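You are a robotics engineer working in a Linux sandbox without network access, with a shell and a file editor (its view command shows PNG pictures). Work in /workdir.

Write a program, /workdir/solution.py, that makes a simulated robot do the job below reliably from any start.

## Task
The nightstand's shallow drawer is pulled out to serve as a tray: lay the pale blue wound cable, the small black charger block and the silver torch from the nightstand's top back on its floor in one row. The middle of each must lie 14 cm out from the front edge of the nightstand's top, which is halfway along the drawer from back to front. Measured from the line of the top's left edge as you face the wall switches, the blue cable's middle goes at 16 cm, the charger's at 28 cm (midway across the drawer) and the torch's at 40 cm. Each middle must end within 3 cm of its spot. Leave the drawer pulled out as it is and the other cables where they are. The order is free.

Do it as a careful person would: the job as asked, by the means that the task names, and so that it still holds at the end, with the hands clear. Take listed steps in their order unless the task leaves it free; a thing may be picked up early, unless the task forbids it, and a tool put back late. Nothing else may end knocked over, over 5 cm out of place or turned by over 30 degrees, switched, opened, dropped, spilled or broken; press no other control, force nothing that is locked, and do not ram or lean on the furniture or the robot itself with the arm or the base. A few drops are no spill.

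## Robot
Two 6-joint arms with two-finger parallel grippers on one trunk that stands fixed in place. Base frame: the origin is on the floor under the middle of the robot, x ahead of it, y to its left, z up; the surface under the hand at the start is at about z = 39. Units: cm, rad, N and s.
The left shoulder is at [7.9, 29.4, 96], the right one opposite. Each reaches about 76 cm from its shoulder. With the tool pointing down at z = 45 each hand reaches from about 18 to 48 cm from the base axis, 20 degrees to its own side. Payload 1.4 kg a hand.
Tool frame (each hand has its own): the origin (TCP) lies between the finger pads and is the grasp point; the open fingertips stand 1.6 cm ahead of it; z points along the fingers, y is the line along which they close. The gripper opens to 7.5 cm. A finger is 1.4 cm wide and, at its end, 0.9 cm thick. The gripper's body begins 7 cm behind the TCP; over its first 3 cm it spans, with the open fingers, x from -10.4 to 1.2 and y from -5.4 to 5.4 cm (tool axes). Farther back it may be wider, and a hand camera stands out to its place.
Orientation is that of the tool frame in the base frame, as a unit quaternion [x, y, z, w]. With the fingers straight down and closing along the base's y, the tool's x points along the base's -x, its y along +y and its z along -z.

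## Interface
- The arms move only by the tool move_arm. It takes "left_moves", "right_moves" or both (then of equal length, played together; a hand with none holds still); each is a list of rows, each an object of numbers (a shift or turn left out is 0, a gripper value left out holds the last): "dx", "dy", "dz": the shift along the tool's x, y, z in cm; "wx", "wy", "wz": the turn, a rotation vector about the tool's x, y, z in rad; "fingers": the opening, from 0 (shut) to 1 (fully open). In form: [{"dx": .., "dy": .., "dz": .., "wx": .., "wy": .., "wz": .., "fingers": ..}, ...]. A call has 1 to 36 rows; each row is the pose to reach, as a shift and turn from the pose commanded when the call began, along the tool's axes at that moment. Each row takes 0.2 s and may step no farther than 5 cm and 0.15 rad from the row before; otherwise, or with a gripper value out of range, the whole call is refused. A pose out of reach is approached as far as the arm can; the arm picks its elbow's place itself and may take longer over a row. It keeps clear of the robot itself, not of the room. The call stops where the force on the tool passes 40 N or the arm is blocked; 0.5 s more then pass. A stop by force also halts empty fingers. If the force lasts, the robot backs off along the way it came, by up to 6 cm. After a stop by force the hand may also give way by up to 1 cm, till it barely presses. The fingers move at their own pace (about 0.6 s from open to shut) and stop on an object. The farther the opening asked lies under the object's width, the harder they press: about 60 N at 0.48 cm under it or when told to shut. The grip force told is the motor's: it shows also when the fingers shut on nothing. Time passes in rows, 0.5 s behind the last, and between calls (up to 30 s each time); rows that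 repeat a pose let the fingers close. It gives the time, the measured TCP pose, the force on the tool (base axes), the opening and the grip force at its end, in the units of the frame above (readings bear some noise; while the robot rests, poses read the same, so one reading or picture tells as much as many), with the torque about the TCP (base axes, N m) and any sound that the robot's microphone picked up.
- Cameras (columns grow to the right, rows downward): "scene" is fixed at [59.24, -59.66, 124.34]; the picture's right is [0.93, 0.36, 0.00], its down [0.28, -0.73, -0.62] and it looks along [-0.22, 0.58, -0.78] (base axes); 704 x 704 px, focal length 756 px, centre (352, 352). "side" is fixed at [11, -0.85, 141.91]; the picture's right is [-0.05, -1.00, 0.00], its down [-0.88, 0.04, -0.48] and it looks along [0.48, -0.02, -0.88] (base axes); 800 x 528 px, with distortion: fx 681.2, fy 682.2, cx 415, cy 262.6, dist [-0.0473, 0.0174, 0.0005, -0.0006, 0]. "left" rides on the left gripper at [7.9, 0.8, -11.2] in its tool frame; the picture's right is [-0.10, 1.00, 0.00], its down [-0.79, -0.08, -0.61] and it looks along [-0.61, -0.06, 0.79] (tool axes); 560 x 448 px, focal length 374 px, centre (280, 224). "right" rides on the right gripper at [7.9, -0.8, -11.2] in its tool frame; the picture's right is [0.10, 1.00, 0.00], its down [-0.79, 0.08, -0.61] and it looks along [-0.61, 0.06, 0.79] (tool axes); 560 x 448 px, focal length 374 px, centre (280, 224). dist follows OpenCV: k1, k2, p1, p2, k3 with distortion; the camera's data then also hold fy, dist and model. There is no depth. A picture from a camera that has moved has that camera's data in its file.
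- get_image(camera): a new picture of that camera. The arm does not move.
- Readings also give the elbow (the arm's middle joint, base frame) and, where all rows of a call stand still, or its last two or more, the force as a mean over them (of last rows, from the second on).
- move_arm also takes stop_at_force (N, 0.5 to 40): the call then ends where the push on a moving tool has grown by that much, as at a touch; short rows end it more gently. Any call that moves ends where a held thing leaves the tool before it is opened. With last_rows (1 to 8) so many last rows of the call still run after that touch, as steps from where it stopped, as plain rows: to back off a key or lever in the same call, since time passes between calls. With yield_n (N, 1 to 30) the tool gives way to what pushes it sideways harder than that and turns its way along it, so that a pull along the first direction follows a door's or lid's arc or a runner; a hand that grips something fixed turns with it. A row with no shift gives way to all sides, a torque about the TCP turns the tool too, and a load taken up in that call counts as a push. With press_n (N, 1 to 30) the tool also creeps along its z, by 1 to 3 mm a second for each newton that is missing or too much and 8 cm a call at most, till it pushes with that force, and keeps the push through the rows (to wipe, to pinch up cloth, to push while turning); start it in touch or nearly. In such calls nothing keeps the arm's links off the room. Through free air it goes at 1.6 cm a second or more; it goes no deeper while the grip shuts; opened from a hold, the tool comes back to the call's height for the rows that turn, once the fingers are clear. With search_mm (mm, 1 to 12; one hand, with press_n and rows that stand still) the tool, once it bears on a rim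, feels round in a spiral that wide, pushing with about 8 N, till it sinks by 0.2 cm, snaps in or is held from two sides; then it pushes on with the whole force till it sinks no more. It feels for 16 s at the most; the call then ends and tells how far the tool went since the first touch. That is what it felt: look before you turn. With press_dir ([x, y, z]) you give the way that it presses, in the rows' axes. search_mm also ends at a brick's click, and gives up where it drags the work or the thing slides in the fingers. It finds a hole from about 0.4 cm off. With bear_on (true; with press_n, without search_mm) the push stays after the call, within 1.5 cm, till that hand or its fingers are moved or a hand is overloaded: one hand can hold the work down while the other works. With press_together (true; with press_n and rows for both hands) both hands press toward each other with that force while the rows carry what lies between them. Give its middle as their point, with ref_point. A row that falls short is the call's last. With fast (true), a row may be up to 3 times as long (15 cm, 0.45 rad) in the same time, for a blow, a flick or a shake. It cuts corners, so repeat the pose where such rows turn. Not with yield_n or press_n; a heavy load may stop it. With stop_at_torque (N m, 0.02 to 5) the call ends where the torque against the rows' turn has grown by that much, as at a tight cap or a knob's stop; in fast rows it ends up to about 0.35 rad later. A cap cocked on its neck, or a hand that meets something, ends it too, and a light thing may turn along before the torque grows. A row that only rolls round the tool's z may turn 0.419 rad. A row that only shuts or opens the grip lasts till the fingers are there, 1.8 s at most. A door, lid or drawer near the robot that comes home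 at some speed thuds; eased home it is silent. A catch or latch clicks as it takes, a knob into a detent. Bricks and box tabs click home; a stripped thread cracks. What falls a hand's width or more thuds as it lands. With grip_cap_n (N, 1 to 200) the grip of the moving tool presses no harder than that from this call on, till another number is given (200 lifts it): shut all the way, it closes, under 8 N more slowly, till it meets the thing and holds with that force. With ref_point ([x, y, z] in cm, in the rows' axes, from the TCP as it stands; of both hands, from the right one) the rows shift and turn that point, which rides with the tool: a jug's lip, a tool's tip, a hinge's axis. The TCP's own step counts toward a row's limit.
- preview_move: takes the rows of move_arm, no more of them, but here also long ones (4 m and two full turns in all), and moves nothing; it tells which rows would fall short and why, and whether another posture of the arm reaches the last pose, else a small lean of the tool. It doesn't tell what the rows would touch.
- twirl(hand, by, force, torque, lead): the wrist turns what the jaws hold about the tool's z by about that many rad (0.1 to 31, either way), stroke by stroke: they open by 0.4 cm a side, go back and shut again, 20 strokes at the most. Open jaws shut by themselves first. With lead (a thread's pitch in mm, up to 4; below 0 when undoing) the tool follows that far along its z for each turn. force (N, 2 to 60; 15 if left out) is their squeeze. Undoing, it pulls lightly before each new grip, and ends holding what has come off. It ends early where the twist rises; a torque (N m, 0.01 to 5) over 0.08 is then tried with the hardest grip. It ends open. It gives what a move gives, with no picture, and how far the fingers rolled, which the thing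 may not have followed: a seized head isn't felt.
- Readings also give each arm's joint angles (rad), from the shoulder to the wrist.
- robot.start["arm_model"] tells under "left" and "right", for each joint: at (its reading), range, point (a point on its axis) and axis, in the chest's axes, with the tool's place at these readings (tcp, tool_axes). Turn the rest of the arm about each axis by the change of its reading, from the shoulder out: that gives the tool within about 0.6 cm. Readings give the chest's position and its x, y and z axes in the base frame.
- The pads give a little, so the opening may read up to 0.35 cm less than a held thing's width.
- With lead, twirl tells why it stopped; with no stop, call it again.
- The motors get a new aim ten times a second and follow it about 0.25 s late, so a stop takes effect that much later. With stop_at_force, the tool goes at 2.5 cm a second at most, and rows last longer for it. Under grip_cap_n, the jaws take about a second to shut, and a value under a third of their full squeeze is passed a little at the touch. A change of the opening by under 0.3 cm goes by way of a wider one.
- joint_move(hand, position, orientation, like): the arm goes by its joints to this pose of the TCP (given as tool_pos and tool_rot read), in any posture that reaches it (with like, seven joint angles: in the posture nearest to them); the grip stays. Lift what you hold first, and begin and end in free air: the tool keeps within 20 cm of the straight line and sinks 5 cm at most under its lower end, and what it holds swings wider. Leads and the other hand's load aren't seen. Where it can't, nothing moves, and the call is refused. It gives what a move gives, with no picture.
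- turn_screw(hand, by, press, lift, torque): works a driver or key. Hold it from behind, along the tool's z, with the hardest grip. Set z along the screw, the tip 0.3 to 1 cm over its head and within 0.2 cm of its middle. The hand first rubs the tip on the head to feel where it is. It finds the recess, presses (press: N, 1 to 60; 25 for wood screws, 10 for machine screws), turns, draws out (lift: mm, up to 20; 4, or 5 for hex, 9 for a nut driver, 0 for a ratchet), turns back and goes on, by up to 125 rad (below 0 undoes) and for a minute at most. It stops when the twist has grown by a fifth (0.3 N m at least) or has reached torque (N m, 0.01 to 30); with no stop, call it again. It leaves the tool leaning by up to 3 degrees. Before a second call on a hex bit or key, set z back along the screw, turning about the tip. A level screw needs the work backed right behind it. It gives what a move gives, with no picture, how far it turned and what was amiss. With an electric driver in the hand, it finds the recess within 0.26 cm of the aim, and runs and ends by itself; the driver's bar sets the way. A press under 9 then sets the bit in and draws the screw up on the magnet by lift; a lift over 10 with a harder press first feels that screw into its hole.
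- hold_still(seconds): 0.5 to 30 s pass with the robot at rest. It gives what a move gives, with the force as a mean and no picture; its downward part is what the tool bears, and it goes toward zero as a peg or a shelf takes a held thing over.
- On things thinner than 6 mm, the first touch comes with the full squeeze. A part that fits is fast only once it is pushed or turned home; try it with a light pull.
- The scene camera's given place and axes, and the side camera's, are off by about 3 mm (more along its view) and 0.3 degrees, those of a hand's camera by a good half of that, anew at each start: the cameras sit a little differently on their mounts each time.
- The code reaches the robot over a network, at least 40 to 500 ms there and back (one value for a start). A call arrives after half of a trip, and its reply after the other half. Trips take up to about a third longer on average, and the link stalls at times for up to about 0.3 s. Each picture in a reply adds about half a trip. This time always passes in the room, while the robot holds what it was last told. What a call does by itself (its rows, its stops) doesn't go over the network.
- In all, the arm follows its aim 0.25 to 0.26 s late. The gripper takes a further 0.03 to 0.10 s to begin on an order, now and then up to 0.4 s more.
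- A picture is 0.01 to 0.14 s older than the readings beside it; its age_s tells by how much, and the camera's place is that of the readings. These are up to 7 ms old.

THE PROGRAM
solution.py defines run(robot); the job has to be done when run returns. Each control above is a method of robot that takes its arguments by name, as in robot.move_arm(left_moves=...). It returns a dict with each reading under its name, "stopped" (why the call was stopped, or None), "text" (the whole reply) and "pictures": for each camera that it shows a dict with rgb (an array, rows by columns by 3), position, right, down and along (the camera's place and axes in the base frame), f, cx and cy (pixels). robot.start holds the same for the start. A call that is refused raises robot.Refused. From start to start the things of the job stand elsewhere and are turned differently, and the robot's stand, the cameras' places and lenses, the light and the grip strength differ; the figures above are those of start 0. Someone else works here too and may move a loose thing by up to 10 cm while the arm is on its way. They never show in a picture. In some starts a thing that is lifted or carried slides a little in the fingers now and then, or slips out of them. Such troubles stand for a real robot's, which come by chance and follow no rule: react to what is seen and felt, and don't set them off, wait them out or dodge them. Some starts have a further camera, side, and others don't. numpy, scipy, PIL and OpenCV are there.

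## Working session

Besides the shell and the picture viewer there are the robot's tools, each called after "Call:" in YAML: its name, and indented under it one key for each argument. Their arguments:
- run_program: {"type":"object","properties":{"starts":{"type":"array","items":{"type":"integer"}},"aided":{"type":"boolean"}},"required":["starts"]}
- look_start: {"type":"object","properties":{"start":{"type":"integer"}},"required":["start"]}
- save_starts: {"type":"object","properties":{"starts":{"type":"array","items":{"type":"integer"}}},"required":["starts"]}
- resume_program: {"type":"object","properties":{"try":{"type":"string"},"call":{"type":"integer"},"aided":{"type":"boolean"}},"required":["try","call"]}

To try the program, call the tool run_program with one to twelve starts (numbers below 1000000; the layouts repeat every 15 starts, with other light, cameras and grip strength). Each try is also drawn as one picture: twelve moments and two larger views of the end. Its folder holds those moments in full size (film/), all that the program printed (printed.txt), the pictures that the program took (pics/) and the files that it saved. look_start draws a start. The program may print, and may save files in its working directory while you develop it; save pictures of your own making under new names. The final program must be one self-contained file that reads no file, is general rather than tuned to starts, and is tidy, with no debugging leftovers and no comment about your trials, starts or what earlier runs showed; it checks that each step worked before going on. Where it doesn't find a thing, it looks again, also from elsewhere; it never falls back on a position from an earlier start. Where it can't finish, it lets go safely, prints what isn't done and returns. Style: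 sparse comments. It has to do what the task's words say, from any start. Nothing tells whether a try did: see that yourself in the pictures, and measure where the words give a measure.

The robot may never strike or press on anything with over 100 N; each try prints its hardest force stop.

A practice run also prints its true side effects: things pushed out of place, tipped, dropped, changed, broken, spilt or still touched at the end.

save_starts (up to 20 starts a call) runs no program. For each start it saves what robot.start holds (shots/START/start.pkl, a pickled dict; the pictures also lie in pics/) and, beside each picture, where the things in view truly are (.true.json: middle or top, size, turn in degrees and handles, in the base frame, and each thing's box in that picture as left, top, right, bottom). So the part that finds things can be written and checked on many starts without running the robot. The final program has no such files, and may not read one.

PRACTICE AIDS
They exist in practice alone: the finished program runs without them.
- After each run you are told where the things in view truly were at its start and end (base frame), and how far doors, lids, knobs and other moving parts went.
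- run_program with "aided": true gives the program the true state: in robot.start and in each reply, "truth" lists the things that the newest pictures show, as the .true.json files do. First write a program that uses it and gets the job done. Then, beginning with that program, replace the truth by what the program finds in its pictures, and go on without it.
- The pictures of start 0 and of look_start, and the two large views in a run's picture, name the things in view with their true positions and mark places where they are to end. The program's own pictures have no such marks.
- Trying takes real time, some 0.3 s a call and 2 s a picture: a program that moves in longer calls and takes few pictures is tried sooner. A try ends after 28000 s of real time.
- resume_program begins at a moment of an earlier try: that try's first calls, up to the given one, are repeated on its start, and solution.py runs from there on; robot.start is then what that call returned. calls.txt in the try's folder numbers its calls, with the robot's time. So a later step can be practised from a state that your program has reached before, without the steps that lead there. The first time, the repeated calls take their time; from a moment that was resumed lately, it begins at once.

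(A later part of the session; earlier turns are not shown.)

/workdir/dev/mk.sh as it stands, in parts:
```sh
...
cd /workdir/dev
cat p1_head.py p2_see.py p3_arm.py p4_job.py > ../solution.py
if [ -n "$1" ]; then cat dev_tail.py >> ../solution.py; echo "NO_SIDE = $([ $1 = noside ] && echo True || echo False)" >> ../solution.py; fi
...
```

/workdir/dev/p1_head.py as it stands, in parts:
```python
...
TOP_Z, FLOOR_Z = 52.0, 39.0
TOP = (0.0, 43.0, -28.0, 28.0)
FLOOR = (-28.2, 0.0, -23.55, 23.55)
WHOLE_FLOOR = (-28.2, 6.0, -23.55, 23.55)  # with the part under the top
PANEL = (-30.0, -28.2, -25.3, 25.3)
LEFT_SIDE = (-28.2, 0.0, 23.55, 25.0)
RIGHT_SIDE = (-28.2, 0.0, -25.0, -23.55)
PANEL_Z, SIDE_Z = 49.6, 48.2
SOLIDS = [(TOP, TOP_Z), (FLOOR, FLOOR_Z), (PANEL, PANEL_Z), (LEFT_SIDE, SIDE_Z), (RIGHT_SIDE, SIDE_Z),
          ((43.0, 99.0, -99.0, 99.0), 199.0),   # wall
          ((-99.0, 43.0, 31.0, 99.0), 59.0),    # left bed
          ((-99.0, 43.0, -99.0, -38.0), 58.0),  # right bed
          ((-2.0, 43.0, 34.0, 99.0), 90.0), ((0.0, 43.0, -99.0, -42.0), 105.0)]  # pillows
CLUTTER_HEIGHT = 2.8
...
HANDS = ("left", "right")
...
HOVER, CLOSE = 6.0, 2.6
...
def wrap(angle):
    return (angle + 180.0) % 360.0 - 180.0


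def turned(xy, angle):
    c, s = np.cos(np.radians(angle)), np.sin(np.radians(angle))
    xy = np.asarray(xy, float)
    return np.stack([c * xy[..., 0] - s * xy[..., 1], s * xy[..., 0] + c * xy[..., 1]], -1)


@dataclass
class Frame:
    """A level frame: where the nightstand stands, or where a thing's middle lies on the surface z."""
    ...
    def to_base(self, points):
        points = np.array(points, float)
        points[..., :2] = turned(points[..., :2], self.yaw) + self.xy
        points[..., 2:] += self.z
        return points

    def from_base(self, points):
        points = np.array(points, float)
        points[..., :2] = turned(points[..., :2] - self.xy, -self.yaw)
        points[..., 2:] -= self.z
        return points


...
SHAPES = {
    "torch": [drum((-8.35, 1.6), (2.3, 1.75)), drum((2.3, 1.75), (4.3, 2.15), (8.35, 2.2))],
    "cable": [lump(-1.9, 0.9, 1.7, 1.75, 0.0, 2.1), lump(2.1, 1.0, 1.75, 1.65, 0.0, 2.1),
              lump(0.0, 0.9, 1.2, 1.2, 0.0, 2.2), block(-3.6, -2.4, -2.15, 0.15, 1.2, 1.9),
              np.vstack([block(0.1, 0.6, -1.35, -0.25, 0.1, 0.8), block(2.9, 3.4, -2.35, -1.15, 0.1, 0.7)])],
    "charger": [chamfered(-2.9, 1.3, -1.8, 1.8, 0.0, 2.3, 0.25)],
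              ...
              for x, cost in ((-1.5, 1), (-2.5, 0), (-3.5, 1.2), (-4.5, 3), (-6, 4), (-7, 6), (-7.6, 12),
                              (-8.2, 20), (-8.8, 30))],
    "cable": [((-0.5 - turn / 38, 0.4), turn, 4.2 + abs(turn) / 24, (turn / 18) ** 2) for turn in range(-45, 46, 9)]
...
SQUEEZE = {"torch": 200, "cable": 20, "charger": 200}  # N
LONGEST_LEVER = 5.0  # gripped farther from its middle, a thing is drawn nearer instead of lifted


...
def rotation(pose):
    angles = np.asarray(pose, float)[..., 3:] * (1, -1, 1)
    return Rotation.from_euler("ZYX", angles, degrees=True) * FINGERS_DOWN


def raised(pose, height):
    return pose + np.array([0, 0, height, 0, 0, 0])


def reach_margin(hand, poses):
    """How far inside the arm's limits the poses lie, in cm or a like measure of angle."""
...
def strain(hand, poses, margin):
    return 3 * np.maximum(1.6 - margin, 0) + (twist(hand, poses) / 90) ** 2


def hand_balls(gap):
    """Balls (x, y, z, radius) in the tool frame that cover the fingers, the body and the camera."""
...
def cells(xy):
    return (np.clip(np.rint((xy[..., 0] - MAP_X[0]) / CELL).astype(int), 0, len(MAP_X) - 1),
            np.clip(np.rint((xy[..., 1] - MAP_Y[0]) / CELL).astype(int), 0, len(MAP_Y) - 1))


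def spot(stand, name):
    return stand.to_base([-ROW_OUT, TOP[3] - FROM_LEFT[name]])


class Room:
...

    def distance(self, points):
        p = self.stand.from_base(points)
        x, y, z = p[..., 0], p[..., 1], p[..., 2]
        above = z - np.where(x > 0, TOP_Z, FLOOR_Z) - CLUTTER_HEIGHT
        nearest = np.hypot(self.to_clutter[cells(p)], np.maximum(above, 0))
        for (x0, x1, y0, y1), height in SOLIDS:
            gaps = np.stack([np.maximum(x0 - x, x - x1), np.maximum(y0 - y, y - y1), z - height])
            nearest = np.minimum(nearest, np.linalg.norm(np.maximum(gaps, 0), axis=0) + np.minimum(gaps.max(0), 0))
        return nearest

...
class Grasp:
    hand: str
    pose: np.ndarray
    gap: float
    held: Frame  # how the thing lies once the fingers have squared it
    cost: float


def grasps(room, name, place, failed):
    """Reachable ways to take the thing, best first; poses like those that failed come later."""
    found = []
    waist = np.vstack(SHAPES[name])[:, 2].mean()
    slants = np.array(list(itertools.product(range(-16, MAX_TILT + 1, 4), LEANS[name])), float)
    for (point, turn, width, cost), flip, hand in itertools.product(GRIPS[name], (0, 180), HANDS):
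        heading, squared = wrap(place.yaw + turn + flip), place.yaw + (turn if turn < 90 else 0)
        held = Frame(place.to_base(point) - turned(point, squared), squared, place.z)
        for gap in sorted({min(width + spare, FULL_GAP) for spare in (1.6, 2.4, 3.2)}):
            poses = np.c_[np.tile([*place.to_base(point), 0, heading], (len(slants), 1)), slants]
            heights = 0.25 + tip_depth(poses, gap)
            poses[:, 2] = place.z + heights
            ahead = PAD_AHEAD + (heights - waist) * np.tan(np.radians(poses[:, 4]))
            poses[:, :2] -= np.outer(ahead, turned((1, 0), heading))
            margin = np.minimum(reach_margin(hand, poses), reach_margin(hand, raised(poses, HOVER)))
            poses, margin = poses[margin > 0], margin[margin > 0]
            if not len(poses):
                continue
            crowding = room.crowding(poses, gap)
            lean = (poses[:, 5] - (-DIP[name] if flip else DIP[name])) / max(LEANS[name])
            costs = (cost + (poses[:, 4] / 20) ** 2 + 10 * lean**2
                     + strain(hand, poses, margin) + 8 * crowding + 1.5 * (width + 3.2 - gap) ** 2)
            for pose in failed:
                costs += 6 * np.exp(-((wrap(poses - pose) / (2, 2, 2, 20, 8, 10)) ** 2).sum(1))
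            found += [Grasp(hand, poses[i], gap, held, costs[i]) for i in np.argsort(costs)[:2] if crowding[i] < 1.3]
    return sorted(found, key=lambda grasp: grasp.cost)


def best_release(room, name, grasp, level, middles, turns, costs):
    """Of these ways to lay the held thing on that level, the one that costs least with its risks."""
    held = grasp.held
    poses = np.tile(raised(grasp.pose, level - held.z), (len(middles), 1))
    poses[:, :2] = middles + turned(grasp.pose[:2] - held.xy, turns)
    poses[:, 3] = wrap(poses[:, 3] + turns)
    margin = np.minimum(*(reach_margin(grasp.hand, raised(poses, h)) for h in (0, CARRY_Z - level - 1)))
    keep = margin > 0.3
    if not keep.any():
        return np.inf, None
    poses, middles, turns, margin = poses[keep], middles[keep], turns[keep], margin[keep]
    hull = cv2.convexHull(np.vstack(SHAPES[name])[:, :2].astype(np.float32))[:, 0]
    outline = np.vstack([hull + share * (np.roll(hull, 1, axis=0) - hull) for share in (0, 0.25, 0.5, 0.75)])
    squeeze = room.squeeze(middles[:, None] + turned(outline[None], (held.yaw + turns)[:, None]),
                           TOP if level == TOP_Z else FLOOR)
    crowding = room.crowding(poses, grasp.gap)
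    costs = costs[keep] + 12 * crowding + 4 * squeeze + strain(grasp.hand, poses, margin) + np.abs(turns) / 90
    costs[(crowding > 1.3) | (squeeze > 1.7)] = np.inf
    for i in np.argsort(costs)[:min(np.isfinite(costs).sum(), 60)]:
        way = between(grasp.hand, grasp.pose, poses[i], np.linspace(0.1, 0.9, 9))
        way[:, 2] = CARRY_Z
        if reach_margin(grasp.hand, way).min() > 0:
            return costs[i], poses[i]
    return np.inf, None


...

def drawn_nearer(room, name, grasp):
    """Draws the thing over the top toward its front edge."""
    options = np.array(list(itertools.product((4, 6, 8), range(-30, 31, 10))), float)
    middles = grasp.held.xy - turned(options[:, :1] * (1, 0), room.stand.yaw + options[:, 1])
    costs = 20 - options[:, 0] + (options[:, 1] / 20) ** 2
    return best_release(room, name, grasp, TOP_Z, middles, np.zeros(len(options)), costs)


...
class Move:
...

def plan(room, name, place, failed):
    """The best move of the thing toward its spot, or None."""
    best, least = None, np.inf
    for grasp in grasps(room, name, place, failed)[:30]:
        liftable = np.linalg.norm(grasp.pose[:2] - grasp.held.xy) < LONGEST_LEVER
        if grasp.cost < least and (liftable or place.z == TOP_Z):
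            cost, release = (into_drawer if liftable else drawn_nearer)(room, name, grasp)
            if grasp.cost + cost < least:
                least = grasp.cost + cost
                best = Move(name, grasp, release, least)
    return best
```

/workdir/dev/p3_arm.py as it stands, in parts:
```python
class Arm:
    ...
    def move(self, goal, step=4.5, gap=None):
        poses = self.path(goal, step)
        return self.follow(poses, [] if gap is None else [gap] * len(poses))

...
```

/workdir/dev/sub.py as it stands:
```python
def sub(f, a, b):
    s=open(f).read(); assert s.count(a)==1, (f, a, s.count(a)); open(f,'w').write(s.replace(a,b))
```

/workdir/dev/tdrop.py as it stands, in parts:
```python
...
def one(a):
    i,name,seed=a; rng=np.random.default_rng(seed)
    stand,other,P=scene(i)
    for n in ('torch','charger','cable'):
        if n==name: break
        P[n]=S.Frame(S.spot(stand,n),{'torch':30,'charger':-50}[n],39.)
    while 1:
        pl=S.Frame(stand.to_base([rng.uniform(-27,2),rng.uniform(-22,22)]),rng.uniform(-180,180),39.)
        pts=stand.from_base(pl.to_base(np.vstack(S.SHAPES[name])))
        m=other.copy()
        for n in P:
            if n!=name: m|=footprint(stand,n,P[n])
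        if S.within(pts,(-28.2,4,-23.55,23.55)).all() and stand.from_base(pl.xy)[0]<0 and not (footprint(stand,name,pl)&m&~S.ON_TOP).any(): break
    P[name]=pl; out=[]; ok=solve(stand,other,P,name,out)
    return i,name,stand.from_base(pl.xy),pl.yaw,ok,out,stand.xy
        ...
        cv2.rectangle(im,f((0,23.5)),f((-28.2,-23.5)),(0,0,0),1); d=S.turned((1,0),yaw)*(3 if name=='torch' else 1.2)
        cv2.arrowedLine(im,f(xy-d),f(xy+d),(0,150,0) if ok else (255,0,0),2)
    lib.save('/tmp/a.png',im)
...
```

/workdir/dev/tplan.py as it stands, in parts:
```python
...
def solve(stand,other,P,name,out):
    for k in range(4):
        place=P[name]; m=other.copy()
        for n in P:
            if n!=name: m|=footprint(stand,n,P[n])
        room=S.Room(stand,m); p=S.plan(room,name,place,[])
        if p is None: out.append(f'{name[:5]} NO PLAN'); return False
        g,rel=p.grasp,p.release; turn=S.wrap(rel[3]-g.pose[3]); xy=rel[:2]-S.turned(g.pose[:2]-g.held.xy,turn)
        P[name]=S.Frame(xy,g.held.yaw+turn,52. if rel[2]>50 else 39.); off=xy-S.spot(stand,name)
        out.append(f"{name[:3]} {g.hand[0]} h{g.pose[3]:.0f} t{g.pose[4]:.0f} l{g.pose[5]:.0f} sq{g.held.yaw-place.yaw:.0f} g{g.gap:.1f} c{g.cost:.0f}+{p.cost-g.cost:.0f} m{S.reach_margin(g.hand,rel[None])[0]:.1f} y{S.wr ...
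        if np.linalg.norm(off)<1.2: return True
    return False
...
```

```bash
cd /workdir/dev; python tplan.py > /tmp/plan_old.txt; python - <<'EOF'
from sub import sub
f='p1_head.py'
sub(f,'''LEFT_SIDE = (-28.2, 0.0, 23.55, 25.0)
RIGHT_SIDE = (-28.2, 0.0, -25.0, -23.55)''','''LEFT_SIDE = (-28.2, 6.0, 23.55, 25.0)
RIGHT_SIDE = (-28.2, 6.0, -25.0, -23.55)''')
sub(f,'SOLIDS = [(TOP, TOP_Z), (FLOOR, FLOOR_Z),','SOLIDS = [(TOP, TOP_Z), (WHOLE_FLOOR, FLOOR_Z),')
sub(f,'''(-8.2, 20), (-8.8, 30))],''','''(-8.2, 20), (-8.8, 30), (0, 4), (1, 6))]
    + [((x, 0.0), 0, 4.4, 2 * x) for x in (5.5, 7)],''')
sub(f,'''LONGEST_LEVER = 5.0  # gripped farther from its middle, a thing is drawn nearer instead of lifted
''','''LONGEST_LEVER = 5.0  # gripped farther from its middle, a thing is drawn along instead of lifted
DRAG_COST, DRAG_LENGTH = 30.0, 6.0
DRAG_PRESS = 1.2  # how far the soft arm aims below the thing's back
''')
s=open(f).read()
a=s.index('    def distance(self, points):'); b=s.index('@dataclass\nclass Grasp')
s=s[:a]+'''    def crowding(self, poses, gap, underside=0.0):
        """How much of the clearance that the hand's pose errors call for is missing; endless if the wood is too near.

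        The top counts as solid down to the underside given, so by default the way straight up is free as well.
        """
        balls = hand_balls(gap)
        centres = np.einsum("nij,kj->nki", rotation(poses).as_matrix(), balls[:, :3]) + poses[:, None, :3]
        centres[..., 2] += balls[:, 2] > 0  # the fingertips are meant to come down to the surface
        p = self.stand.from_base(centres)
        x, y, z = p[..., 0], p[..., 1], p[..., 2]
        above = z - np.where(x > 0, TOP_Z, FLOOR_Z) - CLUTTER_HEIGHT
        to_things = np.where((x > 0) & (z < underside), np.inf, np.hypot(self.to_clutter[cells(p)], above.clip(0)))
        to_solids = np.inf
        for (x0, x1, y0, y1), height in SOLIDS:
            bottom = underside if height == TOP_Z else 0.0
            gaps = np.maximum([x0 - x, y0 - y, bottom - z], [x - x1, y - y1, z - height])
            to_solids = np.minimum(to_solids, np.linalg.norm(gaps.clip(0), axis=0))
        wanted = 0.6 + 0.11 * np.hypot(balls[:, 0], balls[:, 2])
        missing = wanted + balls[:, 3] - np.minimum(to_things, to_solids)
        return np.where(to_solids - balls[:, 3] < wanted / 2, np.inf, missing.clip(0)).max(1)

    def squeeze(self, name, middles, yaws, level):
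        """How far the thing, laid in these ways, comes within a finger's width of others and of its ground's rim."""
        hull = cv2.convexHull(np.vstack(SHAPES[name])[:, :2].astype(np.float32))[:, 0]
        outline = np.vstack([hull + share * (np.roll(hull, 1, axis=0) - hull) for share in (0, 0.25, 0.5, 0.75)])
        p = self.stand.from_base(middles[:, None] + turned(outline[None], yaws[:, None]))
        (x0, x1, y0, y1), x, y = TOP if level == TOP_Z else FLOOR, p[..., 0], p[..., 1]
        free = np.min([self.to_clutter[cells(p)], x - x0, x1 - x, y - y0, y1 - y], axis=0)
        return np.maximum(2.0 - free.min(1), 0)


'''+s[b:]
a=s.index('    hull = cv2.convexHull(np.vstack(SHAPES[name])[:, :2].astype(np.float32))[:, 0]\n    outline = np.vstack([hull + share * (np.roll(hull, 1, axis=0) - hull) for share in (0, 0.25, 0.5, 0.75)])\n    squeeze'); b=s.index('    crowding = room.crowding(poses, grasp.gap)')
s=s[:a]+'    squeeze = room.squeeze(name, middles, held.yaw + turns, level)\n'+s[b:]
a=s.index('def drawn_nearer('); b=s.index('@dataclass\nclass Move')
s=s[:a]+'''def way_out(stand, name, place):
    """The bearing along which to slide the thing: on the top to the front edge, in the drawer to its spot."""
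    x, y = spot(stand, name) - place.xy
    return stand.yaw + 180 if place.z == TOP_Z else np.degrees(np.arctan2(y, x))


def drawn_along(room, name, grasp):
    """Draws the held thing over its ground to where it is easier to take."""
    options = np.array(list(itertools.product((4, 6, 8), range(-30, 31, 10))), float)
    middles = grasp.held.xy + turned(options[:, :1] * (1, 0), way_out(room.stand, name, grasp.held) + options[:, 1])
    costs = 20 - options[:, 0] + (options[:, 1] / 20) ** 2
    return best_release(room, name, grasp, grasp.held.z, middles, np.zeros(len(options)), costs)


'''+s[b:]
a=s.index('def plan(')
s=s[:a]+'''def drags(room, name, place, failed):
    """Ways to slide the thing out of a tight place with the shut fingertips on its back."""
    slants = np.array(list(itertools.product(range(-180, 180, 15), range(-16, 49, 8), range(-48, 49, 8))), float)
    for part, swerve, hand in itertools.product(SHAPES[name][:3], (-35, 0, 35), HANDS):
        way = turned((1.0, 0.0), way_out(room.stand, name, place) + swerve)
        tip = place.to_base([*part[:, :2].mean(0), part[:, 2].max()]) - np.r_[0.7 * way, 0]
        poses = np.c_[np.tile(tip, (len(slants), 1)), slants]
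        poses[:, :3] -= rotation(poses).apply([0, 0, 1.3]) - (0, 0, 0.4)
        slide = np.r_[DRAG_LENGTH * way, 0, 0, 0, 0]
        margin = np.min([reach_margin(hand, raised(poses + share * slide, height))
                         for share, height in ((0, -DRAG_PRESS), (1, -DRAG_PRESS), (1, HOVER))], axis=0)
        poses, margin = poses[margin > 0], margin[margin > 0]
        if not len(poses):
            continue
        crowding = np.max([room.crowding(raised(poses + slide, -DRAG_PRESS), 0), room.crowding(poses, 0, SIDE_Z),
                           room.crowding(raised(poses, CLOSE), 0, SIDE_Z)], axis=0)
        squeeze = room.squeeze(name, (place.xy + slide[:2])[None], np.array([place.yaw]), place.z)
        costs = (DRAG_COST + ((poses[:, 4:] / 25) ** 2).sum(1) + (swerve / 35) ** 2 + np.linalg.norm(tip[:2] - place.xy)
                 + strain(hand, poses, margin) + 8 * crowding + 2 * squeeze + likeness(poses, failed))
        i = np.argmin(np.where(crowding < 1.3, costs, np.inf))
        if crowding[i] < 1.3:
            yield Move(name, Grasp(hand, poses[i], 0.0, place, costs[i]), poses[i] + slide, costs[i])


def plan(room, name, place, failed):
    """The best move of the thing toward its spot, or None."""
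    best, least = None, np.inf
    for grasp in grasps(room, name, place, failed)[:30]:
        if grasp.cost < least:
            cost, release = (into_drawer if grasp.lifts else drawn_along)(room, name, grasp)
            if grasp.cost + cost < least:
                least = grasp.cost + cost
                best = Move(name, grasp, release, least)
    if least > DRAG_COST and place.z == FLOOR_Z:
        best = min(filter(None, [best, *drags(room, name, place, failed)]), key=lambda move: move.cost, default=None)
    return best


'''
open(f,'w').write(s)
sub(f,'''    held: Frame  # how the thing lies once the fingers have squared it
    cost: float

''','''    held: Frame  # how the thing lies once the fingers have squared it
    cost: float

    @property
    def lifts(self):
        return np.linalg.norm(self.pose[:2] - self.held.xy) < LONGEST_LEVER


def likeness(poses, failed):
    """A cost for poses like those that failed."""
    return sum(6 * np.exp(-((wrap(poses - pose) / (2, 2, 2, 20, 8, 10)) ** 2).sum(1)) for pose in failed)

''')
sub(f,'''"""Reachable ways to take the thing, best first; poses like those that failed come later."""''','''"""Reachable ways to take the thing, best first."""''')
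sub(f,'''            costs = (cost + (poses[:, 4] / 20) ** 2 + 10 * lean**2
                     + strain(hand, poses, margin) + 8 * crowding + 1.5 * (width + 3.2 - gap) ** 2)
            for pose in failed:
                costs += 6 * np.exp(-((wrap(poses - pose) / (2, 2, 2, 20, 8, 10)) ** 2).sum(1))
''','''            costs = (cost + (poses[:, 4] / 20) ** 2 + 10 * lean**2 + strain(hand, poses, margin)
                     + 8 * crowding + 1.5 * (width + 3.2 - gap) ** 2 + likeness(poses, failed))
''')
sub('tplan.py','''        out.append(f"{name[:3]} {g.hand[0]}''','''        out.append(f"{'DRAG ' if g.gap==0 else ''}{name[:3]} {g.hand[0]}''')
EOF
tail -c 200 old/v3/p1_head.py | cat -A | tail -4; python tplan.py > /tmp/plan_new.txt; diff /tmp/plan_old.txt /tmp/plan_new.txt; sed -i 's/(0,150,0) if ok else (255,0,0)/((0,0,255) if "DRAG" in str(out) else (0,150,0)) if ok else (255,0,0)/; s/S.within(pts,(-28.2,4,/S.within(pts,(-28.2,6,/; s/stand.from_base(pl.xy)\[0\]<0/stand.from_base(pl.xy)[0]<1.5/' tdrop.py; time python tdrop.py 120 torch,cable,charger
```

```text
                best = Move(name, grasp, release, least)$
    return best$
$
$
15c15
< 14 [57.  0.] tor r h0 t40 l0 sq0 g6.6 c4+9 m1.8 y60 off[0. 8.] | tor r h60 t16 l0 sq0 g6.6 c1+14 m2.3 y50 off[0. 4.] | tor r h50 t12 l0 sq0 g6.6 c0+8 m2.2 y40 | cha l h0 t40 l0 sq0 g6.0 c6+2 m1.2 y-60 | cab l h-65 t24 l8 sq18 g7.5 c9+5 m0.6 y45
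---
> 14 [57.  0.] tor r h0 t40 l0 sq0 g6.6 c4+9 m1.8 y60 off[0. 8.] | tor r h60 t20 l-7 sq0 g6.6 c6+7 m2.8 y40 | cha l h0 t40 l0 sq0 g6.0 c6+2 m1.2 y-60 | cab l h-65 t24 l8 sq18 g7.5 c9+5 m0.6 y45
torch 0.9833333333333333
cable 0.8833333333333333
charger 0.8666666666666667
real	5m39.763s
user	10m35.959s
sys	0m19.814s
```

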